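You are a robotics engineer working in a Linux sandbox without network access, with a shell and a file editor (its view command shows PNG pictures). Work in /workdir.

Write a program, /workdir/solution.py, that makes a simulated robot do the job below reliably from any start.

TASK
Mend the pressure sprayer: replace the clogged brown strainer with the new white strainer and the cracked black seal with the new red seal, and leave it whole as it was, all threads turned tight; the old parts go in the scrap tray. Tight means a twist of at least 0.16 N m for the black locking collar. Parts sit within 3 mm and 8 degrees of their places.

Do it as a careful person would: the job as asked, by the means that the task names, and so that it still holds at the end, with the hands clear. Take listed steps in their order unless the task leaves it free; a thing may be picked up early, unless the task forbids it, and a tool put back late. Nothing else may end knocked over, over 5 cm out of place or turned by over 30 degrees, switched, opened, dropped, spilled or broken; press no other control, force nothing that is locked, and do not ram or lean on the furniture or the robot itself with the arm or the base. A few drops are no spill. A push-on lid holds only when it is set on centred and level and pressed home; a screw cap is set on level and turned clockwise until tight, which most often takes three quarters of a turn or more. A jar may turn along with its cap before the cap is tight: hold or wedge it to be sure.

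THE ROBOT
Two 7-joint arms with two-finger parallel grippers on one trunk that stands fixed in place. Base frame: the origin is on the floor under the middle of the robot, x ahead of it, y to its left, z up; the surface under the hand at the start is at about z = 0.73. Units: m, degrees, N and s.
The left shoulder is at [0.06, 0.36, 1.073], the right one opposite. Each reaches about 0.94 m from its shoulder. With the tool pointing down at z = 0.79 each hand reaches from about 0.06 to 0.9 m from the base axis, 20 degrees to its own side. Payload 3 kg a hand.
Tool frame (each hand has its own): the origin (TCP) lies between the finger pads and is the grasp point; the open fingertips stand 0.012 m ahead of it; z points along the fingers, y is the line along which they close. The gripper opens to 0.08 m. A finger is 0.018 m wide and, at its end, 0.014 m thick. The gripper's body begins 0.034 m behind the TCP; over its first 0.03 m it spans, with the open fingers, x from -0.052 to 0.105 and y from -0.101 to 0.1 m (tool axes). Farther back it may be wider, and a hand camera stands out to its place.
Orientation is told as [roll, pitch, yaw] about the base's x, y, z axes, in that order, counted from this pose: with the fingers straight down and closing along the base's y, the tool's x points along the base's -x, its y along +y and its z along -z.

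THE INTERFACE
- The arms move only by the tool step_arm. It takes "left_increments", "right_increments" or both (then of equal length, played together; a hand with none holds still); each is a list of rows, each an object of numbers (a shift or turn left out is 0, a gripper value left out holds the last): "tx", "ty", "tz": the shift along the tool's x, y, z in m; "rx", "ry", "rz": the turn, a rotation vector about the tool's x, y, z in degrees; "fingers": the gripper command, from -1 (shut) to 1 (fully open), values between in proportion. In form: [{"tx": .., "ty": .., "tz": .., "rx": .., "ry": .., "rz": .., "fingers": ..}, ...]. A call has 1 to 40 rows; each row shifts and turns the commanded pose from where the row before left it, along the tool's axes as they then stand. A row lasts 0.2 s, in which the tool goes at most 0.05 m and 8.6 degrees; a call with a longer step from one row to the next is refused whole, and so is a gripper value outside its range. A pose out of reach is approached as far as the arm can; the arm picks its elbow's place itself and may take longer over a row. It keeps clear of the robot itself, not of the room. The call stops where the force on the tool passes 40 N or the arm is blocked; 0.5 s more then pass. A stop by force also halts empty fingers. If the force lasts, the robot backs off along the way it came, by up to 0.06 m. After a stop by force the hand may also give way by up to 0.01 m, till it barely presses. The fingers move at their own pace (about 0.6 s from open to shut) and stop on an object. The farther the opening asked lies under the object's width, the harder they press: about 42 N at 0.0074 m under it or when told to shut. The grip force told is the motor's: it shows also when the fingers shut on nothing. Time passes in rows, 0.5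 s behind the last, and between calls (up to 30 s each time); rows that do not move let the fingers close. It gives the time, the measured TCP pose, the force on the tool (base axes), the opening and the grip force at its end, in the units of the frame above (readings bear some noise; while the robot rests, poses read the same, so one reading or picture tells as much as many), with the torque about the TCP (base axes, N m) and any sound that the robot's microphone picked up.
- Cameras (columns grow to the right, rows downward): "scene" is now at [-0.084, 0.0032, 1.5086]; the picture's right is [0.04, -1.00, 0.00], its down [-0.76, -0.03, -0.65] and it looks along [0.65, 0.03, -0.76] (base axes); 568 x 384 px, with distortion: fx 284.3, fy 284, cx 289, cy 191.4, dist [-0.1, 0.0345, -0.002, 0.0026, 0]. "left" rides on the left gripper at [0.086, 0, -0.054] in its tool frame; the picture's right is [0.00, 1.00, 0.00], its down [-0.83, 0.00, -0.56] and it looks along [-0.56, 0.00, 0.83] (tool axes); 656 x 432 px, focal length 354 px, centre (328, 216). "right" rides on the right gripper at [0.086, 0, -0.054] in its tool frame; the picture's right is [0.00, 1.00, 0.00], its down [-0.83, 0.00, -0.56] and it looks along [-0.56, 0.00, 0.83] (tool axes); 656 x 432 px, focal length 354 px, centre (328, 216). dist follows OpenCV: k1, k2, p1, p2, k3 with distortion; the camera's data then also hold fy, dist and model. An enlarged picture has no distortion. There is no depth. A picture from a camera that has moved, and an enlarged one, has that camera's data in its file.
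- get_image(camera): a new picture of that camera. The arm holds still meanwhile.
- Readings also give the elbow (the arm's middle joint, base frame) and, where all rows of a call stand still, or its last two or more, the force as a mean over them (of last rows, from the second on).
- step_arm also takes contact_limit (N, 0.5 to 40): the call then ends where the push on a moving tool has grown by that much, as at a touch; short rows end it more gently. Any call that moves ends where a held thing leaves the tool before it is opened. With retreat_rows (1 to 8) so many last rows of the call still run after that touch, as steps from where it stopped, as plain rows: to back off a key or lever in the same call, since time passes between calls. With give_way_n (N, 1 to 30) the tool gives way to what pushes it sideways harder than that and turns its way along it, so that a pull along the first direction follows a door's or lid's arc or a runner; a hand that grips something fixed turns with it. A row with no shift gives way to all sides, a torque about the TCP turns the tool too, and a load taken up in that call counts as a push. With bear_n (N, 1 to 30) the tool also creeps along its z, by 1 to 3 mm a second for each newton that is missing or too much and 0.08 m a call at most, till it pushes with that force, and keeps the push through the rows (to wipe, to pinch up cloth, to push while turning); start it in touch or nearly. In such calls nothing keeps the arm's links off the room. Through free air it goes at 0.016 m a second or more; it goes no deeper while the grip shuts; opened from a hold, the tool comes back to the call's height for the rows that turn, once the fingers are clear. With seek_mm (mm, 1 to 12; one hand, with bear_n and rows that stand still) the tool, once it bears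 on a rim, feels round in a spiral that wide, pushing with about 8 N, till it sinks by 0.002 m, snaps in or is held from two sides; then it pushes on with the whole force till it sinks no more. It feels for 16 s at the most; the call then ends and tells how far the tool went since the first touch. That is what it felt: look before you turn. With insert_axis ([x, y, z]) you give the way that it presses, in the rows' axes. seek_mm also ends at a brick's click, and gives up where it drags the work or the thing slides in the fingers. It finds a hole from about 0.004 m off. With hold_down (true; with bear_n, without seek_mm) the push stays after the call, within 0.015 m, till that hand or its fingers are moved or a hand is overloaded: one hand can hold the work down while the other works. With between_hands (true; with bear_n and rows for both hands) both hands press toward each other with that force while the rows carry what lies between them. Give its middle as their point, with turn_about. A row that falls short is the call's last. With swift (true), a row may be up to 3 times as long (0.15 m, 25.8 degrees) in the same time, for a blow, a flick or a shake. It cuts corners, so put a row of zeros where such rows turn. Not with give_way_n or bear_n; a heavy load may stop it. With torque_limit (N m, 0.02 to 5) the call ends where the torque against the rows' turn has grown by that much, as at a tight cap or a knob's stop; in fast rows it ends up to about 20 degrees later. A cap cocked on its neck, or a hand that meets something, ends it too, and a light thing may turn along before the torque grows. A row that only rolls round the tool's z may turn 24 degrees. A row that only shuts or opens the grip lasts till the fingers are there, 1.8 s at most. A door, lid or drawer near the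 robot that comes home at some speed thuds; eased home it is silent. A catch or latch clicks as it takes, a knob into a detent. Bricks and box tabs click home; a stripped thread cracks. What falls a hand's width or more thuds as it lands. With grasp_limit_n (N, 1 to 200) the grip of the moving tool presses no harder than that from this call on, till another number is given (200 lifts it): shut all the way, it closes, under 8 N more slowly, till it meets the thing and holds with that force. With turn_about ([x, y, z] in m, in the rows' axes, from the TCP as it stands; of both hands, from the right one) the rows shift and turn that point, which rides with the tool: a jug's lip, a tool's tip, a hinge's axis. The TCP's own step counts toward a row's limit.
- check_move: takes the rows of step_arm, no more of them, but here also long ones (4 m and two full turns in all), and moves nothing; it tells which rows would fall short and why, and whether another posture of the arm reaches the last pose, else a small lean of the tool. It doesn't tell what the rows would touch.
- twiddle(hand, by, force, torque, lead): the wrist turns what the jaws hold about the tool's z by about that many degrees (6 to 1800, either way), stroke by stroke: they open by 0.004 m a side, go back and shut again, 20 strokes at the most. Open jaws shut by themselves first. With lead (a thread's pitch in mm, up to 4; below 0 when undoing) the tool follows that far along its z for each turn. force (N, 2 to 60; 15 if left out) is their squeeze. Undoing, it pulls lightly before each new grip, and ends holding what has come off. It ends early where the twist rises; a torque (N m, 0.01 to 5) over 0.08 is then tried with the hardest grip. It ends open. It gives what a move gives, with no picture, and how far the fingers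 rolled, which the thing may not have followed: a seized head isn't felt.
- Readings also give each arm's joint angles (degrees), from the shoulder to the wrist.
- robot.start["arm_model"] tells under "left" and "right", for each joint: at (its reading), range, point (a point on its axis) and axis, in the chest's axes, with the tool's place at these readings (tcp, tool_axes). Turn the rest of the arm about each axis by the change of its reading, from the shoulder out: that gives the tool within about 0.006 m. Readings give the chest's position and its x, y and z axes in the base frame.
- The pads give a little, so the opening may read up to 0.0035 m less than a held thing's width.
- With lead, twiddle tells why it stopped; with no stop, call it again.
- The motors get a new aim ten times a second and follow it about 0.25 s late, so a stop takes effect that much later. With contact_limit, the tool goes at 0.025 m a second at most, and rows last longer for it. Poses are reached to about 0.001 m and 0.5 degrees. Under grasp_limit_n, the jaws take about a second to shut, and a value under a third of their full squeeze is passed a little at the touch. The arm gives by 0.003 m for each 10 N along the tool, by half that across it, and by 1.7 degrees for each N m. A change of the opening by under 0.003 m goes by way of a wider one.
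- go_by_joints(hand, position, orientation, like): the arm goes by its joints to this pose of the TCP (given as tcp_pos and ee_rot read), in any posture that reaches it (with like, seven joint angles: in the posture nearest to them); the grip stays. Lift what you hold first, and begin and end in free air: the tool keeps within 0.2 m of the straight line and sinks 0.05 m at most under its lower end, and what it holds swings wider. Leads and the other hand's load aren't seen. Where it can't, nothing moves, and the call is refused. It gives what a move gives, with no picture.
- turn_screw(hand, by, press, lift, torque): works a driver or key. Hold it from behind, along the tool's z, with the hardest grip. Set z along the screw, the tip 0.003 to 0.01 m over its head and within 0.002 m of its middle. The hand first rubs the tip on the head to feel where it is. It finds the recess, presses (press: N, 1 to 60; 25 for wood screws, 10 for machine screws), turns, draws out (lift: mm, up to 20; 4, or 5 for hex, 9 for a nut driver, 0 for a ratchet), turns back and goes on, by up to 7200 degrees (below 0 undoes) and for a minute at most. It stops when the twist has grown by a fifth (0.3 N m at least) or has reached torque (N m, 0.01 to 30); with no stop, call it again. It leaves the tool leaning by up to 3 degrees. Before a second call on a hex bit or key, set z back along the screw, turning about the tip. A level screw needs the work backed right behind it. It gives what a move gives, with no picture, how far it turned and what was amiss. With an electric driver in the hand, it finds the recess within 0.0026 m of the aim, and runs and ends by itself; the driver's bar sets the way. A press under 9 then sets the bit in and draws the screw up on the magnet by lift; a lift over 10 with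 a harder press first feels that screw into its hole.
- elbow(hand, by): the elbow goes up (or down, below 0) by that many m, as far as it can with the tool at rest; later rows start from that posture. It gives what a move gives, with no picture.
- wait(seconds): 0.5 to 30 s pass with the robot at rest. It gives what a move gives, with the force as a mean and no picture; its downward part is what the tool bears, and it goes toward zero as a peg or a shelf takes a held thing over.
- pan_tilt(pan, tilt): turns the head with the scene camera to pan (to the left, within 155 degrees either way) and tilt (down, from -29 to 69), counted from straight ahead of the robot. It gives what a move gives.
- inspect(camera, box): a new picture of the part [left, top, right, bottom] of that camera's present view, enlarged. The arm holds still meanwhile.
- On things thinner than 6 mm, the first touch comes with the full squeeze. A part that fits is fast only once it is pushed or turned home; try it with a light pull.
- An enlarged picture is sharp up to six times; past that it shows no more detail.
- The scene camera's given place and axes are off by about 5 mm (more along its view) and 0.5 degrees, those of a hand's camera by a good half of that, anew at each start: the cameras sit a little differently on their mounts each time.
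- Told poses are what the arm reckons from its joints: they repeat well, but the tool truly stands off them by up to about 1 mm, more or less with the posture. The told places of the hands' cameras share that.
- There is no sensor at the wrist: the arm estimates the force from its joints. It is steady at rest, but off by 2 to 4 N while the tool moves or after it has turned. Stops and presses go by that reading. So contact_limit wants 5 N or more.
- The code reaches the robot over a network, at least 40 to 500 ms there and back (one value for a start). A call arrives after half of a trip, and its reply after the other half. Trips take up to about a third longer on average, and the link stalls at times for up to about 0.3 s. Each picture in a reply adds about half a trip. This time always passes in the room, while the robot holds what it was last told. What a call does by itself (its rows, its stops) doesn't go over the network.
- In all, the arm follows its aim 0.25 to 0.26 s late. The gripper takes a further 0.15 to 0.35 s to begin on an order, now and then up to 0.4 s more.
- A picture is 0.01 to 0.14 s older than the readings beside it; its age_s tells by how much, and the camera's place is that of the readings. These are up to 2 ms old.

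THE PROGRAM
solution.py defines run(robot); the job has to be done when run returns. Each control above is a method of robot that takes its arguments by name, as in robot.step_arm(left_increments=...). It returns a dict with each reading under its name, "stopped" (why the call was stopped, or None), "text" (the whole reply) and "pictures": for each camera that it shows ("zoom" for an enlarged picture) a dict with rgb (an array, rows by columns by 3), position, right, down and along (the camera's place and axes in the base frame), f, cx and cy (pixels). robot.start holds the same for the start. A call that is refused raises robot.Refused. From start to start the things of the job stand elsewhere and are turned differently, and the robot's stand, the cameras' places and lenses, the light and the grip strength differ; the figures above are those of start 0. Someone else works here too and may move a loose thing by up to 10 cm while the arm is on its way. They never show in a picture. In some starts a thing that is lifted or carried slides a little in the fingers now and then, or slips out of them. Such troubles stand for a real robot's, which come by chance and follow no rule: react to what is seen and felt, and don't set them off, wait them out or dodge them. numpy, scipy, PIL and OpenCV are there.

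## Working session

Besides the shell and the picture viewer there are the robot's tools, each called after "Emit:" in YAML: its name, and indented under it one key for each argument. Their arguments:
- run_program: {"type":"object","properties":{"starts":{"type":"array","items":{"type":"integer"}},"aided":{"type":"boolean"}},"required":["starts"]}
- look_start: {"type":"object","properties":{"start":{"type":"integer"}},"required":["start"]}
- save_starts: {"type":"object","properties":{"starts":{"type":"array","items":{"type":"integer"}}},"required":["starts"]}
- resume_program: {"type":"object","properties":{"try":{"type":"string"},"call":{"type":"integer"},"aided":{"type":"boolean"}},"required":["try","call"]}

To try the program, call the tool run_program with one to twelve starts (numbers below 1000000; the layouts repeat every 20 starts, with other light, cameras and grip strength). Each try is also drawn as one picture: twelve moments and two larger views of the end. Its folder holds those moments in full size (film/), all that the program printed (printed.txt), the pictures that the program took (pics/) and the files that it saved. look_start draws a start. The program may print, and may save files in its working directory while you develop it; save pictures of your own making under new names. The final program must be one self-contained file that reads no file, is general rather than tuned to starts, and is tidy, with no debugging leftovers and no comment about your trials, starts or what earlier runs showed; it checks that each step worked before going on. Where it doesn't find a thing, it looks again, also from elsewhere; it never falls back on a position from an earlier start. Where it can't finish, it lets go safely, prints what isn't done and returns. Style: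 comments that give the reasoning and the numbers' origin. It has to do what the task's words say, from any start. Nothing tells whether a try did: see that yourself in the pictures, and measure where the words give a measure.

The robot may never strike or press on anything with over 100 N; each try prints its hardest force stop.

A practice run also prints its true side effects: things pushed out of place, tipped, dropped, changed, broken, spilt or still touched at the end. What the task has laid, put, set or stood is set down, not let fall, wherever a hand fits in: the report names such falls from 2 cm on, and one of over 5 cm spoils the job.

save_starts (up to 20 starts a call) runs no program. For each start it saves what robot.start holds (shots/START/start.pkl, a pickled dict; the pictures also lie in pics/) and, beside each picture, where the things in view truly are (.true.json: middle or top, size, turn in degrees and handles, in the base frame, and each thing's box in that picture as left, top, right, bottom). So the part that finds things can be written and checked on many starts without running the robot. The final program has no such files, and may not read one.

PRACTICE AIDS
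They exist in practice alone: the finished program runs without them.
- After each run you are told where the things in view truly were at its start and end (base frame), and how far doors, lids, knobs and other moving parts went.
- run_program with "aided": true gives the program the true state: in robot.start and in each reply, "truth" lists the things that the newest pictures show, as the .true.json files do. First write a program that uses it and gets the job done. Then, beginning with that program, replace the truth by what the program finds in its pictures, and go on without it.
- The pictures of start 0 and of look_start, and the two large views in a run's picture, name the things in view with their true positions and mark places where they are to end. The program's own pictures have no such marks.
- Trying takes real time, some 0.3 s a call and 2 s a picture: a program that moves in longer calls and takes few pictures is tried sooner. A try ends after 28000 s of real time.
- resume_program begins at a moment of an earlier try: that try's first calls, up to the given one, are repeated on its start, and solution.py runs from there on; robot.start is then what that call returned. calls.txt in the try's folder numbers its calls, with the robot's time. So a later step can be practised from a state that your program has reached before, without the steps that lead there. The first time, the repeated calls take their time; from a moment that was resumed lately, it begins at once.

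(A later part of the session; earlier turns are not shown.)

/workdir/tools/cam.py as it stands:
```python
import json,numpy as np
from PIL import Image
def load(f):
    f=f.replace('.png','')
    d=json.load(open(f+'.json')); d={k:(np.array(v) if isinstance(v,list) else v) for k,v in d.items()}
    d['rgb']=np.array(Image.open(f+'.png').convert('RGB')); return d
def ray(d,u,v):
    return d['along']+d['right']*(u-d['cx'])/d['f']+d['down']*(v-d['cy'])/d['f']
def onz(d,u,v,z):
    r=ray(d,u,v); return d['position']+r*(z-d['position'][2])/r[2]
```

```bash
cd /workdir && sed -n 1,470p src/f_job.py
```

```text
# ---------------------------------------------------------------------------- finding things

TABLE = 0.73                    # about; the calibration finds the true height
TRIES = 8                       # at any one step
STANDOFF = 0.045                # from so far off a grasp the camera sees the part past the fingers
CARRY, CREEP = 0.025, 0.012     # m a row: with a load, and close beside things


class Scout:
    """Moves the hands about the work place and finds things with the cameras."""

    def __init__(self, robot, parts):
        self.head, self.left, self.right = Head(robot), Hand(robot, "left"), Hand(robot, "right")
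        self.bench = Bench(Pose(UP * (TABLE + BOARD_THICKNESS)), parts)     # as yet only its height is known
        self.setbacks = 0                   # in the present step

    def other(self, hand):
        return self.left if hand is self.right else self.right

    def nearer_hand(self, point):
        return min(self.left, self.right, key=lambda hand: apart(hand.shoulder, point))

    def may_take(self, hand, pose):
        """Whether a pose seems in reach, with the hand (0.11 m in radius) off trunk, wall and parked hand."""
        other, body = self.other(hand), np.array([pose.at(-0.07), hand.wrist(pose)])
        parked = np.array([other.home.at(-0.12), other.wrist(other.home)])
        return (hand.may_reach(pose) and pose.foot[0] > 0.2
                and self.bench.board.to_local(body)[:, 1].min() > WALL + 0.15
                and np.linalg.norm(body - parked[:, None], axis=2).min() > 0.26
                and all(apart(body[1], place) > 0.04 for place in hand.barred))

    def clear_height(self, hand, pose, straight=False):
        """How high a pose must be to clear all things; over the board a load has only the sprayer to clear."""
        bench, level = self.bench, Pose(np.zeros(3), pose.axes)
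        under = tallest = bench.board.foot[2] + TALLEST
        if straight and bench.on_board(pose.foot, -0.04):
            under = max([bench.neck.foot[2]] + [p.pose.foot[2] + p.shape.height for p in bench.stack()])
        fingers, body = (lowest_corner(boxes, pose.axes) for boxes in (finger_boxes(WIDE_OPEN), BODY))
        load = hand.part.shape.lowest(level @ hand.grip) if hand.part else 0.0
        return max(under - min(load, fingers), tallest - body) + 0.02

    def crossing(self, hand, goal, straight=False):
        """The poses over the hand and over a goal between which the way is clear."""
        height = max(self.clear_height(hand, pose, straight) for pose in (hand.aim, goal))
        return [Pose(at_height(pose.foot, max(pose.foot[2], height)), pose.axes) for pose in (hand.aim, goal)]

    def reaches(self, hand, goal, room=None):
        """Whether the arm can come down to a pose without flipping its wrist, and with room for the forearm."""
        above = self.crossing(hand, goal)[1]
        high = hand.posture(above)
        low = None if high is None else hand.follow(high, [above, goal])
        return (low is not None and abs(high[4] - low[4]) < 75
                and (not room or room.clearance(hand.arm.forearm(low)) > Arm.RADIUS + 6 * MM))

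    def low_way(self, hand, goal):
        """The poses by which a load can be carried straight and low to over a goal, or None."""
        risen, above = self.crossing(hand, goal, straight=True)
        is_ring = hand.part.shape in (SEAL, COLLAR)
        for places in (self.bench.detour(risen.foot, above.foot) if is_ring else [], []):
            way = [hand.between(risen, above, share) for share in np.linspace(0, 1, len(places) + 2)]
            for pose, place in zip(way[1:], places):
                pose.foot[:2] = place[:2]
            if hand.follow(hand.joints, [hand.aim, *way, goal]) is not None:
                return way
        return None

    def transit(self, hand, goal):
        """Up, across and down. A load that keeps its attitude is carried low and slowly."""
        way = hand.part and angle(hand.aim.up, goal.up) < 30 and self.low_way(hand, goal)
        if way:
            hand.go(*way, goal, pace=CARRY)
        else:
            risen, above = self.crossing(hand, goal)
            hand.go(risen)
            hand.fly(above)
            hand.go(goal)

    def park(self, hand):
        if np.linalg.norm(hand.aim.foot - hand.home.foot) > 0.02:
            self.transit(hand, hand.home)

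    def travel(self, hand, goal):
        self.park(self.other(hand))
        self.transit(hand, goal)

    def look_down(self, hand, point, aside=np.zeros(3)):
        """Aim the hand's camera at a point from 0.45 m over the board, as near to `aside` of it as the arm gets."""
        place = at_height(point + aside, self.bench.board.foot[2] + 0.45)
        easy = at_height(hand.shoulder + [0.42, -0.2 * hand.side, 0], place[2])     # at half the arm's reach
        for eye in np.linspace(place, easy, 10, endpoint=False):
            # The camera looks 34 degrees off the tool's axis, so the tool leans nearly as far the other way.
            attitudes = [swing(-UP, point - eye) @ tool_axes(yaw) @ spin(Y, 30) for yaw in range(0, 360, 15)]
            poses = [Pose(eye - axes @ hand.mount.foot, axes) for axes in attitudes]
            poses = [pose for pose in poses if angle(pose.up, -UP) < 36 and self.may_take(hand, pose)]
            for pose in sorted(poses, key=hand.roll_to):
                if self.reaches(hand, pose):
                    self.travel(hand, pose)
                    return

    def survey(self, hand, centre, without=None):
        """The free room around a point. Each view leaves shadows and glare, so it takes three; nine after a setback."""
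        views, sides = [], [(0.09, 180), (0.09, 300), (0.09, 60)]
        for distance, side in sides + [(0.25, side) for side in range(90, 450, 60) if self.setbacks]:
            self.look_down(hand, centre, distance * spin(UP, side) @ X)
            views.append(hand.look(centre, WHOLE))
            hand.green = views[-1].green = self.bench.green_in(views[-1])
        for part in self.bench.parts:
            if part.see_through and part not in self.bench.stack() + [without, self.left.part, self.right.part]:
                self.bench.see_loose(views, part)
        return Room(self.bench, views, centre, without)

    def find_sprayer(self):
        """Find the sprayer by its yellow knob; the true one, unlike its pictures, has the board around it."""
        bench, rise = self.bench, NECK_HEIGHT + HEAD_SEAT
        knob_height = bench.board.foot[2] + rise + HEAD.height - 9 * MM         # of its middle
        for pan in (None, 30, -30):
            if pan:
                self.head.turn(pan, 48)
            view = self.head.look(self.head.whole.on_plane(self.head.whole.centre, TABLE)[0], 1.0)
            _, _, sizes, middles = cv2.connectedComponentsWithStats(np.uint8(view.mask("yellow")))
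            found = []
            for knob in view.on_plane(middles[1:][sizes[1:, 4] > 10], knob_height):
                guess = Pose(at_height(knob, bench.board.foot[2] + rise))
                score, head = best_match([view], HEAD, [guess], lattice((0.02, 0.02, 0), 2 * MM), 2 * MM)
                boards = [Pose(head.at(-rise), spin(UP, yaw)) for yaw in range(-45, 46)]
                framed, board = best_match([view], BOARD, boards, lattice((9 * MM, 9 * MM, 0), 3 * MM), 3 * MM)
                found.append((score + framed, head, board))
            for _, head, board in best_first(found)[:3]:
                close = self.head.look(head.to_world(HEAD.middle), 0.2)
                score, head = best_match([close], HEAD, [head], lattice((6 * MM, 6 * MM, 0), MM), MM)
                if score > 0.35:
                    board = Fit([view], BOARD, board, 5 * MM, (0, 0, 2), reach=4 * MM).pose
                    bench.board = Pose(head.at(-rise), board.axes)
                    self.head.green = bench.green_in(view)
                    bench.see_leaflet(view)
                    return
        raise Trouble("the sprayer was not found")

    def calibrate(self, hand):
        """Find how the hand's camera truly sits, and give the sprayer's head as this arm reckons it.

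        Half a turn of the hand shows the error across the tool, a lean that along it, and a far
        view that of the camera's axes.
        """
        head = self.bench.neck.shifted(UP * HEAD_SEAT)
        yaw = hand.bearing(head.foot)
        sights = []
        for turn, lean, place in ((0, 0, (0.05, 0, -0.17)), (0, 0, (0, 0, -0.075)),
                                  (180, 0, (0, 0, -0.075)), (60, -38, (0, 0, -0.095))):
            middle = head.to_world(HEAD.middle)
            axes = tool_axes(yaw - hand.side * (turn - 20)) @ spin(Y, lean)
            self.travel(hand, Pose(middle + axes @ place, axes))
            view = hand.look(middle, 0.11 if sights else 0.16)
            seen = head                     # sought over many times any camera's error, then finely for its depth
            for reach, step in (((0.045, 0.045, 0.03), 2 * MM), ((0.006, 0.006, 0.012), 0.7 * MM)):
                _, seen = best_match([view], HEAD, [seen], lattice(reach, step) @ view.camera.axes.T, 0.7 * step)
            fit = Fit([view], HEAD, seen, 0.01, 0, reach=MM)
            if fit.share < SURE:
                raise Mishap(f"the {hand.name} camera does not see the sprayer")
            if not sights:
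                head = fit.pose
                hand.green = self.bench.green_in(hand.look(middle, WHOLE))
            sure = np.linalg.inv(np.linalg.inv(fit.weight) + np.eye(3) * (0.2 * MM) ** 2)     # with the arm's own noise
            sights.append((hand.pose, view.camera.to_local(fit.pose.to_world(HEAD.middle)), np.linalg.cholesky(sure).T))

        def mount(x):
            return hand.mount @ Pose(x[:3], Rotation.from_rotvec(x[3:6]).as_matrix())

        def misses(x):
            seen = [weight @ ((tool @ mount(x)).to_world(point) - x[6:]) for tool, point, weight in sights]
            return np.concatenate(seen + [x[:3] / (4 * MM), x[3:6] / np.radians(0.25)])      # the mount's stated errors

        x = least_squares(misses, np.r_[np.zeros(6), head.to_world(HEAD.middle)], x_scale=MM).x
        if np.abs(misses(x)).max() > 8:
            raise Mishap(f"the {hand.name} camera's views of the sprayer disagree")
        hand.mount = mount(x)
        return x[6:] - HEAD.middle

    def get_bearings(self):
        """Find the sprayer, and make both arms agree on where it is."""
        self.park(self.left)
        self.park(self.right)
        self.find_sprayer()
        self.left.arm.wall = self.right.arm.wall = self.bench.board.foot[1] + WALL
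        main = self.nearer_hand(self.bench.neck.foot)
        second = self.calibrate(self.other(main))
        self.bench.board.foot = second - UP * (NECK_HEIGHT + HEAD_SEAT)
        difference = self.calibrate(main) - second
        self.bench.board.foot += difference
        self.other(main).offset += difference
        self.other(main).aim = self.other(main).aim.shifted(difference)

    def find_tray(self):
        """Find the tray from above: where it was, or else over either half of the board."""
        bench, hand = self.bench, self.nearer_hand(self.bench.neck.foot)
        halves = [bench.board.to_world(np.array([x, y, 0])) for x in (-0.05, 0.05) for y in (-0.18, 0.18)]
        for place in ([bench.tray.foot] if bench.tray else []) + halves:
            self.look_down(hand, place)
            if bench.see_tray(hand.look(place, 0.3 if bench.tray else 0.45)):
                return
        raise Trouble("the scrap tray was not found")

    def guesses(self, part):
        """Where a part may be: where it was or fell, where the scene camera has it, then where the hands see it."""
        bench, doubtful = self.bench, []
        last, part.pose = part.pose, None
        if last:
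            yield last
        if part.lost_at is not None:
            yield Pose(at_height(part.lost_at, bench.floor(part.lost_at)))
        for camera, x, y in ([(self.head, 0.05, y) for y in (-0.25, 0.25)]
                             + [(None, x, y) for x in (0.13, -0.1) for y in (-0.05, -0.35, 0.25)]):
            place = bench.board.to_world(np.array([x, y, 0]))
            if camera:
                self.park(self.left)
                self.park(self.right)
                view = camera.look(place, 0.46)
            else:
                hand = self.nearer_hand(place)
                self.look_down(hand, place)
                view = hand.look(place, WHOLE)
            view.green = bench.green_in(view)
            for attitudes in (part.attitudes[:1], part.attitudes[1:]):
                found = bench.spot(view, part, attitudes)
                yield from [pose for score, pose in found[:3] if score > 0.5]
                doubtful += found
        yield from [pose for score, pose in best_first(doubtful)[:25] if score > CHANCE]

    def look_for(self, hand, part, guess):
        """A part's pose at or around a guess, or None. Two views have to agree on it.

        From above little hides it; from the side, past the tank rather than over it, its tilt shows.
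        """
        bench, middle = self.bench, guess.to_world(part.shape.middle)

        def shown(view, near, reach):
            return recognise([view], part, near, reach, (10, 20), bench.solids(), either_end=True, wary=True)

        self.look_down(hand, middle)
        above = hand.look(middle, 0.24)
        seen = shown(above, guess, (0.02, 0.02, 0))
        for _, near in [] if seen else bench.spot(above, part, part.attitudes)[:3]:
            seen = seen or shown(above, near, (4 * MM, 4 * MM, 0))
        if not seen:
            return None
        middle = seen.to_world(part.shape.middle)
        aside = 0.24 * unit(np.cross(UP, middle - bench.neck.foot))
        aside *= np.sign(aside @ (hand.shoulder - middle))
        for turn in (0, 180, 90, 270):
            self.look_down(hand, middle, spin(UP, turn) @ aside)
            side = hand.look(middle, 0.15)
            pose = shown(side, seen, (6 * MM, 6 * MM, 0.012))
            if pose:
                depths = np.arange(-15, 16)[:, None] * MM * unit(middle - side.camera.foot)
                _, pose = best_match([above, side], part.shape, [pose], depths, MM, bench.solids())
                fit = Fit([above, side], part.shape, pose, 3 * MM, 3, bench.solids(), grade=0.4 * MM)
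                skin = fit.pose.to_world(part.skin)
                sunk = max(bench.floor(skin).min() - skin[:, 2].min(), 0)
                if fit.share > SURE and sunk < 8 * MM:      # the tray's bright corners mirror rings under the floor
                    return fit.pose.shifted(UP * sunk)
        return None

    def find(self, part):
        """Find a loose part; gives the hand that saw it."""
        tried = []
        for guess in self.guesses(part):
            middle = guess.to_world(part.shape.middle)
            if all(np.linalg.norm(middle - place) > 0.03 for place in tried):
                tried.append(middle)
                hand = self.nearer_hand(middle)
                part.pose = self.look_for(hand, part, guess)
                if part.pose:
                    return hand
        raise Mishap(f"the {part.name} was not found")


# ---------------------------------------------------------------------------- handling parts

class Handler(Scout):
    """Picks parts up, passes them from hand to hand and puts them down."""

    def choose(self, hand, room, options, suits):
        """The best of options (cost, tool pose, points in the tool's axes, ...) that the arm reaches.

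        Clearance counts up to 15 mm, less the cost; 2 mm is the least that the survey can vouch for.
        After setbacks chance has a say, so that what went wrong is not just done again.
        """
        ranked, chance = [], np.random.default_rng(self.setbacks)
        for option in options:
            cost, pose, points = option[:3]
            clearance = min(room.clearance(pose.to_world(points)), room.clearance(hand.wrist(pose)[None]) - Arm.RADIUS)
            if clearance > 2 * MM and self.may_take(hand, pose):
                cost += MM * (0.01 * hand.twist(pose) + max(self.setbacks - 1, 0) * chance.random())
                ranked.append((min(clearance, 15 * MM) - cost, option))
        ranked = (option for _, option in best_first(ranked) if suits(option))
        return next((o for o in itertools.islice(ranked, 300) if self.reaches(hand, o[1], room)), None)

    def grasps(self, part):
        """The ways to take a loose part, as (cost, tool pose, the hand's points, radius held, opening).

        The cost is the clearance that it takes to make up for a grip that is not plain, upright and centred.
        Past 58 degrees of tilt the hand's body would be on the table before the fingers.
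        """
        up = part.pose.up
        frame = Pose(part.pose.foot, swing(UP, up) @ spin(UP, np.degrees(np.arctan2(up[1], up[0]))))     # y is level
        grips = [(0.25 * MM * abs(lean) + 0.8 * abs(off), top_grip(part.deep, lean).shifted(X * off), part.bands[-1])
                 for lean in range(-25, 26, 5) for off in (-4 * MM, 0, 4 * MM)]
        leans = range(0, 360, 5 if part.shape is SEAL else 10)      # so low a thing leaves the hand few ways
        grips += [(10 * MM, grip_at(height, lean), band) for band in part.bands for lean in leans
                  for height in np.linspace(*band[:2], 2 * round((band[1] - band[0]) / 0.014) + 1)[1::2]]
        fine = part.shape.skin(spacing=2 * MM)          # no flange may come under the pads
        grips = [g for g in grips if box_distance(hand_boxes(2 * g[2][2] + 4 * MM), g[1].to_local(fine)) > 1.5 * MM]
        # In a tight place the fingers open less, or come askew to a lying part and turn it as they close.
        openings = [(PLAY, 0), (LEAST_PLAY, 0)]
        openings += [(0.55 * MM * abs(skew), skew) for skew in (-40, -20, 20, 40) if abs(up[2]) < 0.5]
        skin = frame.to_world(part.skin)
        for turned, (cost, grip, (low, high, radius)) in itertools.product(turnings(frame), grips):
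            square = turned @ grip
            tilt = angle(square.up, -UP)
            for play, skew in openings if tilt < 58 else ():
                pose, width = square.turned(spin(UP, skew), square.foot), opening(radius, play)
                points = pose.to_world(np.vstack([hand_points(width), hand_points(2 * radius)]))
                rise = max(0.0, (self.bench.floor(points) - points[:, 2]).max() + 2 * MM)
                pose = pose.shifted(UP * rise)
                # Raised off the floor, the pads still have to lie on 3 mm of the part's widest line.
                line = pose.to_local(frame.at(np.arange(low + MM / 2, high, MM)[:, None]))
                on_pads = np.abs(line[:, ::2] - [0, FINGERTIP - PAD]).max(axis=1) < PAD - MM / 2
                if on_pads.sum() >= 3 and box_distance(hand_boxes(width), pose.to_local(skin)) > 3 * MM:
                    awkward = rise + 0.1 * MM * tilt + abs(play - PLAY) + 8 * MM * self.bench.roofed(points)
                    yield cost + awkward, pose, hand_points(width), radius, width

    def way_out(self, room, part, pose, width):
        """A shift from a grasp to the open sky, along which the hand can come in and leave with the part; or None."""
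        skin, points = part.pose.to_world(part.skin), pose.to_world(hand_points(width))
        load, touching = (pose @ gripped(pose, part.pose)).to_world(part.skin), min(room.clearance(skin), 0) - MM
        ways = [UP, -pose.up] + [spin(UP, side) @ unit([2, 0, 1]) for side in range(0, 360, 20)]
        for length, way in itertools.product((STANDOFF, 0.08, 0.12), ways):
            if not self.bench.roofed(np.vstack([load, points]) + length * way) and all(
                    room.clearance(points + shift) > MM and room.clearance(load + shift) > touching
                    and box_distance(hand_boxes(width), pose.to_local(skin - shift)) > MM
                    for shift in np.arange(length, 0, -0.01)[:, None] * way):
                return length * way
        return None

    def meetings(self, giver, part, grip, radius):
        """Poses (giver's, taker's) in which the other hand can take a part by its top, the easiest first."""
        taker, giving = self.other(giver), grip.inverse()
        points = giving.to_world(np.vstack([hand_points(2 * radius), hand_points(opening(radius))]))
        boxes = np.vstack([finger_boxes(2 * part.rim), hand_boxes(opening(part.rim))])
        takes = turnings(top_grip(part.deep, 0))
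        takes = [(min(box_distance(boxes, take.to_local(points)), 0.01), take) for take in takes]

        def strain(hand, pose):         # 1 is about the limit; easiest is to point half down, half at the other hand
            return max(angle(pose.up, [0.2, -hand.side, -1]) / 55, hand.twist(pose) / 140)

        # Between the shoulders and over the board, high enough for a hand on its side to clear all things.
        place = np.array([max(self.bench.neck.foot[0] - 0.08, 0.5), 0.02, self.bench.board.foot[2] + TALLEST + 0.1])
        found = []
        for tilt, aside, roll in itertools.product(range(0, 91, 15), (-25, 0, 25), range(0, 360, 15)):
            axes = spin(UP, aside) @ spin(X, -taker.side * tilt) @ spin(UP, roll)
            pose = Pose(place - axes @ part.shape.middle, axes)
            effort = strain(giver, pose @ giving)
            for gap, take in takes if effort < 1 else ():
                if gap > 3 * MM and strain(taker, pose @ take) < 1:
                    found.append((effort ** 2 + strain(taker, pose @ take) ** 2 - 50 * gap, pose @ giving, pose @ take))
        return [pair for _, *pair in sorted(found, key=lambda item: item[0])]

    def plan_grasp(self, part, room, to_fit):
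        """The hand, its pose, the radius held and the opening.

        A part to be fitted is taken by its top, or else so as to suit a handover, or else anyhow.
        """
        nearer, grasps = self.nearer_hand(part.pose.foot), list(self.grasps(part))
        for choosy, hand in itertools.product((True, False) if to_fit else (False,), (nearer, self.other(nearer))):
            def suits(option):
                _, pose, _, radius, width = option
                grip = gripped(pose, part.pose)
                return (self.way_out(room, part, pose, width) is not None
                        and (not choosy or from_top(grip) or self.meetings(hand, part, grip, radius)))
            choice = self.choose(hand, room, grasps, suits)
            if choice:
                return hand, choice[1], *choice[3:]
        raise Mishap(f"no hand can get at the {part.name}")

    def pick_up(self, part, to_fit):
        """Find a loose part and take it; gives the hand that holds it."""
        hand = self.find(part)
        room = self.survey(hand, part.pose.to_world(part.shape.middle), part)
        for _ in range(4):
            hand, pose, radius, width = self.plan_grasp(part, room, to_fit)
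            way = self.way_out(room, part, pose, width)
            hand.open(width)
            self.travel(hand, pose.shifted(way))
            try:
                self.take(hand, part, pose, unit(way), radius)
            finally:
                hand.go(Pose(pose.foot + way, hand.aim.axes), pace=CARRY)
            if hand.part:
                return hand
        raise Mishap(f"the {part.name} does not lie still")

    def take(self, hand, part, pose, way, radius):
        """Close in on a part and grip it, unless a last look from close by calls for a new plan."""
        planned, width = part.pose, hand.width
        hand.go(pose.shifted(way * STANDOFF), pace=CREEP)
        close = hand.look(planned.to_world(part.shape.middle), part.shape.height + 0.07)
        seen = recognise([close], part, planned, [8 * MM] * 3, (8, 16), self.bench.solids(part), either_end=True)
        if not seen:
            raise Mishap(f"the {part.name} is no longer where it was")
        part.pose = seen
        held_at = UP * planned.to_local(pose.foot)[2]
        correction = seen.to_world(held_at) - planned.to_world(held_at)
        if np.linalg.norm(correction) > 5 * MM or angle(seen.up, planned.up) > 4:
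            return
        pose = pose.turned(swing(planned.up, seen.up), pose.foot).shifted(np.maximum(correction, [-1, -1, -MM]))
        hand.go(pose.shifted(way * 0.04))
        if hand.feel(-way * 0.04, slow=0) > 4 * MM or not hand.shut(radius):
            hand.open(width)
            raise Mishap(f"the fingers did not close on the {part.name}")
        hand.hold(part, seen)

    def hand_over(self, giver):
        """Let the other hand take the held part by its top; gives that hand, or None if they cannot meet."""
        taker, part = self.other(giver), giver.part
        for give, take in self.meetings(giver, part, giver.grip, giver.held_width / 2)[:60:3]:
            ready = take.shifted(-take.up * 0.1)
            if self.reaches(giver, give) and self.reaches(taker, ready) and self.reaches(taker, take):
                break
        else:
            return None
        self.travel(giver, give)
        taker.open(opening(part.rim))
        taker.fly(ready)
        taker.go(take.shifted(-take.up * 0.04))
        planned = give @ giver.grip
        view = taker.look(planned.to_world(part.shape.middle), part.shape.height + 0.06)
        giver.rest()
        view.blinds += [(giver.pose, low, high) for low, high in hand_boxes(giver.width)]
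        seen = recognise([view], part, planned, [0.01] * 3, (8, 16)) or planned
        take = Pose(seen.foot, swing(planned.up, seen.up) @ planned.axes) @ planned.inverse() @ take
        taker.go(take.shifted(-take.up * 0.03))
        taken = taker.feel(take.up * 0.03, slow=0) < 4 * MM and taker.shut(part.rim)
        if taken:
            giver.release()
            taker.hold(part, seen)
        else:
            taker.open(opening(part.rim))
        free = giver if taken else taker
        free.go(free.aim.shifted(-free.aim.up * 0.08))
        free.fly(free.home)
        return taker if taken else None

    def look_at_grip(self, hand):
        """A view of the held part and of what is just under it."""
        shape, held = hand.part.shape, hand.aim @ hand.grip
        view = hand.look(held.at(0.6 * shape.height - 0.015), 0.095 + 0.3 * shape.height)
        hand.check_grip(view)
        return view

    def put_down(self, hand, room, spots):
        """Set the held part down as it lay or stood, on the freest of the spots (cost, place); False if none is."""
        part = hand.part
        points = np.vstack([hand_points(round(hand.width + 2 * LEAST_PLAY, 3)), hand.grip.to_world(part.skin)])
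        poses = [hand.resting(spin(UP, turn) @ hand.aim.axes, np.zeros(3)) for turn in range(0, 360, 15)]
        options = [(cost, pose.shifted(spot), points, spot) for cost, spot in spots for pose in poses]
        choice = self.choose(hand, room, options, lambda option: not self.bench.roofed(option[1].to_world(points)))
        if not choice:
            return False
        _, pose, _, spot = choice
        self.travel(hand, pose.shifted(UP * 0.035))         # over the tray's rim, should that have been moved
```

```bash
cd /workdir && sed -n 147p runs/032_start144/log.txt; sed -n 266,274p runs/032_start144/calls.txt | cut -c1-400; cat tools/dbg.py | head -80; ls runs/032_start144/film | head -20
```

```text
#271 396s      > step_arm stopped in row 8 (right hand): the force on the tool passed its limit at 40 N (the readings are from after the stop); the commande
266 389.4 s go_by_joints
267 391.2 s step_arm
268 392.3 s wait
269 392.4 s inspect
270 393.7 s step_arm
271 396.1 s step_arm
272 397.6 s step_arm
273 398.6 s step_arm
274 404.1 s step_arm
import sys; sys.path.insert(0,'/workdir/dev'); sys.path.insert(0,'/workdir/tools')
from core import *
import pickle,json,glob,time
from cam import load
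np.set_printoptions(precision=2,suppress=True,linewidth=170)
def draw(view,items,tag='',gamma=0.6,size=None,up=1):
    im=(255*(view.rgb/255)**gamma).astype('uint8').copy()
    if up!=1: im=cv2.resize(im,None,fx=up,fy=up,interpolation=cv2.INTER_CUBIC)
    for k,it in enumerate(items):
        for p in view.outline(*it)[1]:
            cv2.circle(im,tuple(np.int32(((p+.5)*up-.5)*16)),16,[(0,255,0),(255,0,255),(0,255,255),(255,255,0)][k%4],-1,cv2.LINE_AA,4)
    if size: im=cv2.resize(im,size,interpolation=cv2.INTER_AREA)
    cv2.putText(im,tag,(4,14),0,0.45,(255,255,0))
    return im
def sheet(ims,cols,out='/tmp/a.png'):
    h=max(i.shape[0] for i in ims); w=max(i.shape[1] for i in ims)
    M=np.zeros(((len(ims)+cols-1)//cols*h,cols*w,3),'uint8')
    for k,i in enumerate(ims): M[k//cols*h:k//cols*h+i.shape[0],k%cols*w:k%cols*w+i.shape[1]]=i
    cv2.imwrite(out,M[...,::-1])
def ringres(shape,obs,reach=1*MM):
    """per outline corner / side: dr,dz (mm) that the pictures ask for. obs=[(view,pose,others)]"""
    acc={}
    for view,pose,others in obs:
        P,px,n=view.outline(shape,pose,others)
        if not len(P): continue
        m,c=view.nearest_edges(px,n,reach*view.scale(P[0]))
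        L=pose.to_local(P); r=np.hypot(L[:,0],L[:,1]); out=unit(L*[1,1,0])@pose.axes.T
        J=np.einsum('ni,nij->nj',n,view.slopes(P))/view.scale(P[0]); m=m/view.scale(P[0])/MM
        for i in range(len(P)):
            d=np.hypot(*(shape.outline-[r[i],L[i,2]]).T); k=d.argmin()
            key=('ring',int(k),*np.round(shape.outline[k]/MM,1).tolist()) if d[k]<1e-6 else ('side',0,float(round(r[i]/MM,1)),0)
            acc.setdefault(key,[]).append((J[i]@out[i],J[i]@pose.up,m[i],c[i]))
    for key in sorted(acc):
        a=np.array(acc[key]); x=np.zeros(2)
        for it in range(8):
            e=a[:,2]-a[:,:2]@x; w=a[:,3]/(1+(e/0.25)**2)**2
            x=np.linalg.solve(a[:,:2].T@(a[:,:2]*w[:,None])+np.eye(2)*.3,a[:,:2].T@(w*a[:,2]))
        print(key,'n',len(a),'dr,dz',x,'found %.2f'%np.mean((a[:,3]>.4)&(abs(e)<.3)))
def truth(s):
    T={}
    for f in glob.glob(f'/workdir/shots/{s%20}/pics/*.true.json'):
        d=json.load(open(f))
        for v in d.values():
            if isinstance(v,list):
                for t in v:
                    if isinstance(t,dict): T[t['name']]=t
    return T
import core
class Run:
    def __init__(s,n,st):
        s.d='/workdir/runs/%03d_start%d'%(n,st); s.R=pickle.load(open(s.d+'/rec.pkl','rb'))
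        s.pics=sorted((f[:-4] for f in glob.glob(s.d+'/pics/*.png') if '/000_' not in f),key=lambda f:int(f.split('/')[-1].split('_')[0]))
    def view(s,v): return View(load(s.pics[v['seq']]),Pose(*v['cam']),[(Pose(*a),b,c) for a,b,c in v['blinds']],v['green'])
    def __getitem__(s,k):
        r=dict(s.R[k]); r['views']=[s.view(v) for v in r.get('views',[])]
        if 'shape' in r: r['shape']=getattr(core,r['shape']); r['others']=[(getattr(core,a),Pose(*p)) for a,p in r['others']]
        for k in ('pose','guess','first','board','tray'):
            if r.get(k) is not None: r[k]=Pose(*r[k])
        return type('R',(),r)
    def show(s,ks,cols=3,size=(420,277)):
        sheet([draw(v,[(r.shape,r.pose,r.others)] if hasattr(r,'shape') else [],'r%d'%k,size=size) for k in ks for r in [s[k]] for v in (r.views if r.who=='room' else r.views[-1:])],cols)
def roomimg(tops,corner,pts=None,up=4):
    im=cv2.applyColorMap(np.uint8(np.clip(np.float32(tops),0,.26)/.26*255),cv2.COLORMAP_TURBO)[...,::-1]; im=np.ascontiguousarray(cv2.resize(im,None,fx=up,fy=up,interpolation=0))
    if pts is not None:
        for p in ((pts-corner)[:,:2]/.005+.5)*up: cv2.circle(im,(int(p[1]),int(p[0])),0,(255,255,255),-1)
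    return np.ascontiguousarray(im[::-1,::-1])
class FR:
    Refused=Exception
    def __init__(s,n): s.start=pickle.load(open(f'/workdir/shots/{n%20}/start.pkl','rb'))
def scene_view(s):
    p=dict(FR(s).start['pictures']['scene'])
    K=np.array([[p.get('fx',p['f']),0,p['cx']-.5],[0,p.get('fy',p['f']),p['cy']-.5],[0,0,1]]); K2=K.copy(); K2[1,1]=K2[0,0]
    p['rgb']=cv2.undistort(p['rgb'],K,np.array(p['dist']),None,K2); return View(p)
def setup(n,st,k,name):
    R=Run(n,st); m=R[k]; J=Job(FR(st)); B=J.bench; B.board,B.tray=m.board,m.tray; J.left.arm.wall=J.right.arm.wall=B.board.foot[1]+WALL
    if hasattr(m,'leaflet'): B.leaflet=Pose(*m.leaflet)
    else: B.see_leaflet(scene_view(st))
    for p,q in zip(B.parts,m.parts): p.pose=q and Pose(*q)
    p=getattr(J,name); return R,J,p,m
def limits(J,p,room,n=8):
00_0s.png
01_22s.png
02_54s.png
03_90s.png
04_119s.png
05_149s.png
06_199s.png
07_250s.png
08_312s.png
09_389s.png
10_507s.png
11_622s.png
```

```bash
cd /workdir && sed -n 470,881p src/f_job.py
```

```text
        self.travel(hand, pose.shifted(UP * 0.035))         # over the tray's rim, should that have been moved
        self.look_at_grip(hand)
        if self.bench.in_tray(spot):
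            hiding = self.bench.solids() + [(part.shape, hand.pose @ hand.grip)]
            fit = Fit([hand.look(spot, WHOLE)], TRAY, self.bench.tray, 2 * MM, (0, 0, 2), hiding, grade=0.6 * MM)
            if fit.count > 20 and fit.share < CHANCE:
                raise Mishap("the tray is no longer where it was")
        hand.go(hand.resting(hand.aim.axes, spot + UP * 0.03))
        if hand.feel(-UP * 0.032, limit=7) > 8 * MM:        # aimed 2 mm deep, so that it does touch
            hand.go(hand.aim.shifted(UP * 0.02))
            raise Mishap(f"something is in the way of the {part.name}")
        hand.release(LEAST_PLAY)
        hand.go(hand.aim.shifted(UP * 0.04), pace=CREEP)
        return True

    def set_aside(self, hand, room=None):
        """Put the held part on a free place on the board, on the hand's own side (the given room) if there is one."""
        for owner, known in ((hand, room), (self.other(hand), None)):
            middle = self.side_of_board(owner)
            spots = middle + lattice((0.15, 0.13, 0), 0.02)
            spots = spots[self.bench.on_board(spots, 0.045) & ~self.bench.in_tray(spots)]
            if self.put_down(hand, known or self.survey(hand, middle), [(0.02 * apart(s, middle), s) for s in spots]):
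                return
        raise Mishap(f"there is no room to put the {hand.part.name} down")

    def side_of_board(self, hand):
        """A place on the board where a hand clears both the tank's wand and the pump's tube."""
        return self.bench.board.to_world(np.array([-0.05, 0.235 * hand.side, 0]))

    def lower_into(self, hand, mouth, pose, others, seat, hover):
        """Lower the held part along the axis of a thing (shape `mouth` at `pose`) until its foot is at height `seat`.

        Both are measured in one picture, so what error the camera still has drops out.
        """
        part, axes = hand.part, tool_axes(hand.bearing(pose.foot))
        self.travel(hand, hand.resting(axes, pose.at(mouth.height + hover)))
        for gap in (hover, 6 * MM):
            hand.go(hand.resting(axes, pose.at(mouth.height + gap)))
            view = self.look_at_grip(hand)
            hiding = others + [(part.shape, hand.pose @ hand.grip)]
            # The rims are rings within rings, so a search can land a ring off; the expected place competes with it.
            _, found = best_match([view], mouth, [pose], lattice((6 * MM, 6 * MM, 0), MM), 0.7 * MM, hiding)
            fits = [Fit([view], mouth, guess, (MM, MM, 0.3 * MM), 0, hiding) for guess in (pose, found)]
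            fit = fits[1] if fits[1].share > fits[0].share + 0.1 else fits[0]
            if fit.share > FOUND:
                pose = fit.pose
            elif gap == hover:
                self.set_aside(hand)
                raise Mishap(f"the place for the {part.name} is not in sight")
        start = hand.resting(axes, pose.at(mouth.height + 3 * MM))
        if not self.peck(hand, start, pose.foot[2] + mouth.height + 4 * MM - seat):
            hand.go(start.shifted(UP * hover), pace=CREEP)
            raise Mishap(f"the {part.name} did not go in")
        hand.release()

    @staticmethod
    def peck(hand, start, depth):
        """Go down by `depth`; False if the part will not.

        The play is about as small as the servos' error, 0.5 mm. Where the part catches, it is
        lifted off and tried a little to one side. Fingertips that reach under its rim land first,
        a few mm early; it then sinks home by itself.
        """
        height, bottom = start.foot[2], start.foot[2] - depth
        for nudge in [0 * X] + [0.8 * MM * spin(UP, side) @ X for side in (0, 120, 240, 60, 180, 300)]:
            hand.go(Pose(at_height(start.foot + nudge, height), start.axes))
            entry = min(9 * MM, height - bottom)
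            hand.feel(-UP * entry, slow=entry)
            if not hand.stopped and hand.aim.foot[2] > bottom + MM:
                hand.feel(UP * (bottom - hand.aim.foot[2]), slow=8 * MM)
            if hand.pose.foot[2] < bottom + 10 * MM:
                return True
            height = hand.pose.foot[2] + 4 * MM
        return False


def from_top(grip):
    """Whether a part is held so nearly along its axis that the hand can fit it."""
    return angle(grip.up, -UP) < 26


# ---------------------------------------------------------------------------- the job

class Job(Handler):
    """The repair, step by step. Each step looks at how things stand first, so it can be tried again."""

    STROKE = 270                # degrees: what the last joint gives with a margin
    TIGHT = 0.45                # N m: the 0.16 asked for, and twice the reading's noise of 0.15
    DRIFT = 0.006               # N m: so much the torque reading may change with each degree that the wrist rolls

    def __init__(self, robot):
        self.old_strainer, self.new_strainer = strainer("old strainer", "brown"), strainer("new strainer", "white")
        self.old_seal, self.new_seal = seal("old seal", "black"), seal("new seal", "red")
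        self.pump, self.collar = pump(), collar()
        self.order = [self.new_strainer, self.new_seal, self.pump, self.collar]
        super().__init__(robot, [self.old_strainer, self.old_seal] + self.order)

    def steps(self):
        return [("find the sprayer", self.find_whole_sprayer),
                ("take off the collar", self.take_off_collar),
                ("take out the pump", self.take_out_pump),
                ("take out the old seal", lambda: self.take_out(self.old_seal)),
                ("take out the old strainer", lambda: self.take_out(self.old_strainer)),
                ("fit the new strainer", lambda: self.install(self.new_strainer)),
                ("fit the new seal", lambda: self.install(self.new_seal)),
                ("put back the pump", lambda: self.install(self.pump)),
                ("put back the collar", lambda: self.install(self.collar)),
                ("tighten the collar", self.tighten),
                ("see both old parts into the scrap tray", self.check_tray)]

    @property
    def main(self):
        """The hand that works at the sprayer."""
        return self.nearer_hand(self.bench.neck.foot)

    def holder(self, part):
        return next((hand for hand in (self.left, self.right) if hand.part is part), None)

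    def find_whole_sprayer(self):
        self.get_bearings()
        for part in (self.old_strainer, self.old_seal, self.pump, self.collar):
            part.pose = self.bench.seat(part)

    def hover(self, hand, top):
        """Bring the hand over the top of the sprayer; after each setback it looks from another side."""
        pose = Pose(top + UP * STANDOFF, tool_axes(hand.bearing(top) - 30 * hand.side * (self.setbacks % 4)))
        if apart(hand.aim.foot, top) < 0.01:
            hand.go(Pose(at_height(hand.aim.foot, pose.foot[2]), hand.aim.axes), pose, pace=CARRY)
        else:
            self.travel(hand, pose)

    def see_on_tank(self, hand, part, rise=0.0):
        """Look whether a part sits on the tank, well or badly; the hand stays over it."""
        bench = self.bench
        guess = bench.seat(part).shifted(UP * rise)
        top = guess.at(part.shape.height)
        self.hover(hand, top)
        view = hand.look(top - UP * 0.015, 0.11)
        others = bench.solids(part)
        seen = recognise([view], part, guess.shifted(UP * 2 * MM), (4 * MM, 4 * MM, 8 * MM), (8,), others)
        if seen:
            # One view leaves the depth open by some 2 mm; so if the proper place explains it as well, that is taken.
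            free = Fit([view], part.shape, seen, MM, 1, others, reach=MM)
            proper = Fit([view], part.shape, guess, (MM, MM, 0.2 * MM), 0, others)
            if max(free.share, proper.share) < SURE:        # the bare neck's rings pass for half a white strainer
                seen = None
            elif proper.score + proper.share > free.score + free.share - 0.18:
                seen = proper.pose
        if seen or part in bench.stack():
            part.pose = seen
        return seen is not None

    def top_of_tank(self):
        """The uppermost thing on the tank, as (shape, upright pose, what may hide it)."""
        bench, stack = self.bench, self.bench.stack()
        if not stack:
            return NECK, bench.neck, []
        shape = stack[-1].shape
        return shape, Pose(stack[-1].pose.at(shape.height) - UP * shape.height), bench.solids(stack[-1])

    def lift_off(self, hand, part):
        """Take the part that the hand has just seen on the tank straight up and off it."""
        top = part.pose.at(part.shape.height)
        pose = Pose(top - UP * (part.shape.height - part.shallow - FINGERTIP), hand.aim.axes)
        hand.open(opening(part.rim))
        hand.go(pose.shifted(UP * 0.03))
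        if hand.feel(-UP * 0.03, slow=0) > 3 * MM or not hand.shut(part.rim):
            hand.open(opening(part.rim))
            raise Mishap(f"the fingers did not close on the {part.name}")
        hand.hold(part, part.pose)
        shape, under, others = self.top_of_tank()
        hand.go(pose.shifted(UP * (under.foot[2] + shape.height + 0.025 - (pose @ hand.grip).foot[2])), pace=CREEP)
        view = self.look_at_grip(hand)
        if Fit([view], shape, under, MM, 1, others + [(part.shape, hand.pose @ hand.grip)]).share < CHANCE:
            hand.feel(pose.foot - hand.aim.foot)
            hand.release()
            raise Mishap(f"what was under the {part.name} came along with it")

    def collar_rise(self, hand):
        """How far the collar stands over its tight place, seen from between the open fingers."""
        part = self.collar
        view = hand.look(part.pose.at(0.025), 0.11)
        guess, others = Pose(part.pose.foot), self.bench.solids(part)
        _, guess = best_match([view], COLLAR, [guess], lattice((2 * MM, 2 * MM, 5 * MM), MM), 0.7 * MM, others)
        fit = Fit([view], COLLAR, guess, (MM, MM, 2 * MM), 1, others)
        if fit.share < FOUND:
            raise Mishap("the collar is not in sight")
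        part.pose = fit.pose
        return part.pose.foot[2] - self.bench.seat(part).foot[2]

    def wind_back(self, hand, way):
        """Open the fingers around the collar and roll back for a stroke; `way` is 1 to undo, -1 to tighten.

        Gives the lowest pose for the grip: the pump's knob is under the palm, which stays 2 mm over it.
        """
        knob = self.bench.seat(self.pump).at(PUMP.height)
        lowest = at_height(self.collar.pose.at(COLLAR.height), knob[2] - PALM + 2 * MM)
        above = lowest + UP * 4 * MM
        upright, back = tool_axes(hand.angles(hand.aim)[2]), tool_axes(hand.easy_yaw(above) - way * self.STROKE / 2)
        hand.open(opening(self.collar.rim))
        hand.go(Pose(at_height(above, hand.aim.foot[2]), upright), Pose(above, upright), Pose(above, back),
                pace=CREEP, roll=23)
        return Pose(lowest, hand.aim.axes)

    def turn_collar(self, hand, start, degrees, travel, **options):
        """Grip the collar and turn it, following the thread by `travel`; False if the turn was stopped."""
        hand.go(start, pace=2 * MM)
        if not hand.shut(self.collar.rim, squeeze=35):
            raise Mishap("the fingers did not close on the collar")
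        return hand.move(start.turned(spin(UP, degrees), start.foot).shifted(UP * travel), **options)

    def comes_off(self, hand):
        """Lift the gripped collar, or put it back if the tank comes along.

        The tank is too light to be felt, so its shoulder is compared from picture to picture. From
        17 mm up a collar that slips is out of the fingers before it can catch its thread again.
        """
        start, neck = hand.aim, self.bench.neck.foot
        before, rises = hand.look(neck, WHOLE), np.arange(-2, 19) * MM
        points = self.bench.board.to_world(np.vstack([lattice((0.055, 0.055, 0), MM), lattice((0.01, 0.11, 0), MM)]))
        points += UP * FIXTURES[0, 1, 2]        # the tank's shoulder, with the tops of handle and wand
        for lift in UP * np.c_[[7, 17]] * MM:
            hand.go(start.shifted(lift), pace=4 * MM)
            after, hiding = hand.look(neck, WHOLE), [(HEAD, self.collar.pose), (HEAD, self.collar.pose.shifted(lift))]
            shown = points[before.sees(points, hiding) & after.sees(points, hiding) & after.sees(points + lift, hiding)]
            was = sample(before.log, before.project(shown))
            changes = [np.std(sample(after.log, after.project(shown + UP * rise)) - was) for rise in rises]
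            if rises[np.argmin(changes)] > lift[2] / 2:
                hand.feel(-lift)
                return False
        hand.hold(self.collar, self.collar.pose.shifted(lift))
        return True

    def unscrew(self, hand):
        """Undo the collar; ends holding it, lifted clear of its thread."""
        for _ in range(10):
            start = self.wind_back(hand, 1)
            needed = (THREAD - self.collar_rise(hand)) / PITCH * 360
            degrees = np.clip(needed + 130, 90, self.STROKE)        # the height is good to a third of a turn
            limit = self.TIGHT + self.DRIFT * np.clip(needed + 40, 0, degrees)
            self.turn_collar(hand, start, degrees, PITCH * degrees / 360, roll=14, torque_limit=float(limit))
            self.collar.pose = self.collar.pose.shifted(hand.aim.foot - start.foot)
            if hand.roll_to(start) < 40:
                # A collar that has only just caught its thread jams backward; a little forward frees it.
                self.turn_collar(hand, self.wind_back(hand, -1).shifted(UP * MM), -60, -PITCH / 6, torque_limit=1.0)
            elif degrees > needed + 60 and self.comes_off(hand):
                return
        raise Trouble("the collar does not come off")

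    def has_come_off(self, part, rise=0.0):
        """Whether a part is off the tank already, as after a slip; it is then looked for when it is needed."""
        if self.see_on_tank(self.main, part, rise):
            return False
        if not part.taken:
            raise Mishap(f"the {part.name} is not seen on the tank")
        return True

    def take_off_collar(self):
        hand, room = self.main, None
        if not hand.part:
            if self.has_come_off(self.collar, THREAD / 2):
                return
            room = self.survey(hand, self.side_of_board(hand))
            self.travel(hand, Pose(self.collar.pose.at(0.09), tool_axes(hand.bearing(self.collar.pose.foot))))
            self.unscrew(hand)
            hand.go(hand.aim.shifted(UP * 0.06), pace=CREEP)        # straight up off the pump
        self.set_aside(hand, room)

    def take_out_pump(self):
        hand = self.main
        if not hand.part:
            if self.has_come_off(self.pump):
                return
            self.lift_off(hand, self.pump)
        self.lower_into(hand, STAND, self.bench.stand, [], self.bench.stand.foot[2], 0.025)

    def take_out(self, part):
        """Scrap an old part. If it falls where it cannot be had, the sprayer is mended first, which makes room."""
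        astray = part.taken and not self.holder(part) and part not in self.bench.stack()
        if not astray or self.setbacks < TRIES // 2:
            self.scrap(part)

    def scrap(self, part):
        """Take an old part off the tank, or from where it has fallen, and set it down in the tray."""
        bench, hand = self.bench, self.holder(part)
        self.find_tray()
        room = self.survey(hand or self.main, bench.tray.foot)
        may_be_on_tank = part in bench.stack() or not (part.pose or self.new_strainer.brought)
        if not hand and may_be_on_tank and self.see_on_tank(self.main, part):
            hand = self.main
            self.lift_off(hand, part)
        hand = hand or self.pick_up(part, to_fit=False)
        # The places keep a flange 7 mm off the walls. The seal goes toward one end, the strainer to the other.
        places = lattice((0.051, 0.021, 0), 0.01) + UP * TRAY_BOXES[0, 1, 2]
        wanted = X * (-0.02 if part is self.old_seal else 0.05)
        spots = [(0.05 * apart(place, wanted), bench.tray.to_world(place)) for place in places]
        # Only if the fingers fit in nowhere do they stop short, with their thick halves over the rim.
        spots += [(cost + 0.02, spot + UP * 0.014) for cost, spot in spots]
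        if not (self.put_down(hand, room, spots) and self.is_scrapped(part)):
            raise Mishap(f"the {part.name} is not in the tray")

    def is_scrapped(self, part):
        """Look whether an old part lies in the tray."""
        bench, seen = self.bench, None
        self.find_tray()
        if part.pose:
            view = self.main.look(part.pose.to_world(part.shape.middle), 0.16)
            seen = recognise([view], part, part.pose, (6 * MM, 6 * MM, 0), (8,), bench.solids(part))
        if not seen:
            self.find(part)
        return bench.in_tray(part.pose.to_world(part.skin)).all()

    def check_tray(self):
        for part in (self.old_seal, self.old_strainer):
            if self.holder(part) or not self.is_scrapped(part):
                self.scrap(part)

    def install(self, part):
        """Put a part on the tank, the collar on top of its thread, and see that it sits right."""
        hand, rise = self.holder(part), THREAD if part is self.collar else 0.0
        if part.brought and not hand:
            if self.see_on_tank(self.main, part, rise):
                if self.sits(part, rise):
                    return
                hand = self.main
                self.lift_off(hand, part)
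            elif part is not self.order[0] and self.find(part) and part.pose.foot[2] < self.bench.neck.foot[2]:
                self.install(self.order[self.order.index(part) - 1])       # its fall may have knocked that one off
        hand = hand or self.pick_up(part, to_fit=True)
        part.brought = True
        if not from_top(hand.grip):
            taker = self.hand_over(hand)
            if not taker:
                self.set_aside(hand)
                raise Mishap(f"the {part.name} could not be taken by its top")
            hand = taker
        # The collar hides more of what is under it, so it is measured from higher up.
        hover = 0.045 if part is self.collar else 0.025
        self.lower_into(hand, *self.top_of_tank(), self.bench.seat(part).foot[2] + rise, hover)
        if not (self.see_on_tank(hand, part, rise) and self.sits(part, rise)):
            raise Mishap(f"the {part.name} does not sit right")

    def sits(self, part, rise):
        """Whether a part was seen in its place.

        Stricter than the task: a seal on its spigot is only 2 mm high. Over a missing part it is 8 mm low, or more.
        """
        miss = part.pose.at(part.shape.height) - self.bench.seat(part).at(part.shape.height + rise)
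        return np.hypot(*miss[:2]) < 3 * MM and -6 * MM < miss[2] < 1.5 * MM and angle(part.pose.up, UP) < 2.5

    def tighten(self):
        """Screw the collar down until, at its tight height, it stops a fresh turn at once.

        Long strokes end 75 degrees short of the thread's end, as judged by the collar's height.
        The rest goes in short, slow ones, over which the torque reading has little room to drift.
        """
        hand, tight, short = self.main, False, 45
        self.hover(hand, self.collar.pose.at(COLLAR.height))
        for _ in range(14):
            lowest = self.wind_back(hand, -1)
            rise = self.collar_rise(hand)
            if tight and rise < 1.2 * MM:
                return
            degrees = float(np.clip(rise / PITCH * 360 - 75, short, self.STROKE))
            travel = np.clip(rise, 0, PITCH * degrees / 360)
            self.turn_collar(hand, lowest.shifted(UP * travel), -degrees, -travel, roll=12 if degrees > short else 4,
                             torque_limit=self.TIGHT + self.DRIFT * (degrees - short))
            tight = "torque" in hand.stopped and hand.roll_to(lowest) < 15
            self.collar.pose = self.collar.pose.shifted(-UP * travel)
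        raise Trouble("the collar does not get tight")

    def attempt(self, step):
        """Do a step, again after each mishap."""
        self.setbacks = 0
        while self.setbacks < TRIES:
            try:
                return step()
            except Mishap as mishap:
                print(f"Setback: {mishap}.")
                self.setbacks += 1
        raise Trouble(f"{TRIES} tries went wrong")

    def clear_hands(self):
        """Set down what is still held, on a free place or else by touch, and take the hands away."""
        for hand in (self.left, self.right):
            if hand.part and self.setbacks < 2:
                self.set_aside(hand)
            elif hand.part:
                spot = self.side_of_board(hand) + X * 0.05      # in reach however near the board stands
                self.travel(hand, hand.resting(tool_axes(hand.bearing(spot)), spot + UP * TALLEST))
                if hand.feel(-UP * TALLEST) > 8 * MM and not hand.stopped:
                    raise Mishap(f"the {hand.part.name} could not be lowered")
                hand.release()
            else:
                hand.open(hand.width + 6 * MM)      # the fingers may still be on the collar
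            self.park(hand)


def run(robot):
    job = Job(robot)
    steps = job.steps()
    try:
        while steps:
            job.attempt(steps[0][1])
            steps.pop(0)
        print("The sprayer is mended and the old parts are in the scrap tray.")
    except (Trouble, robot.Refused) as trouble:
        print(f"Stopped: {trouble}. Not done: {', '.join(name for name, _ in steps)}.")
    try:
        job.attempt(job.clear_hands)
    except (Trouble, robot.Refused):
        print("Not done: the hands are not clear of the work.")
```

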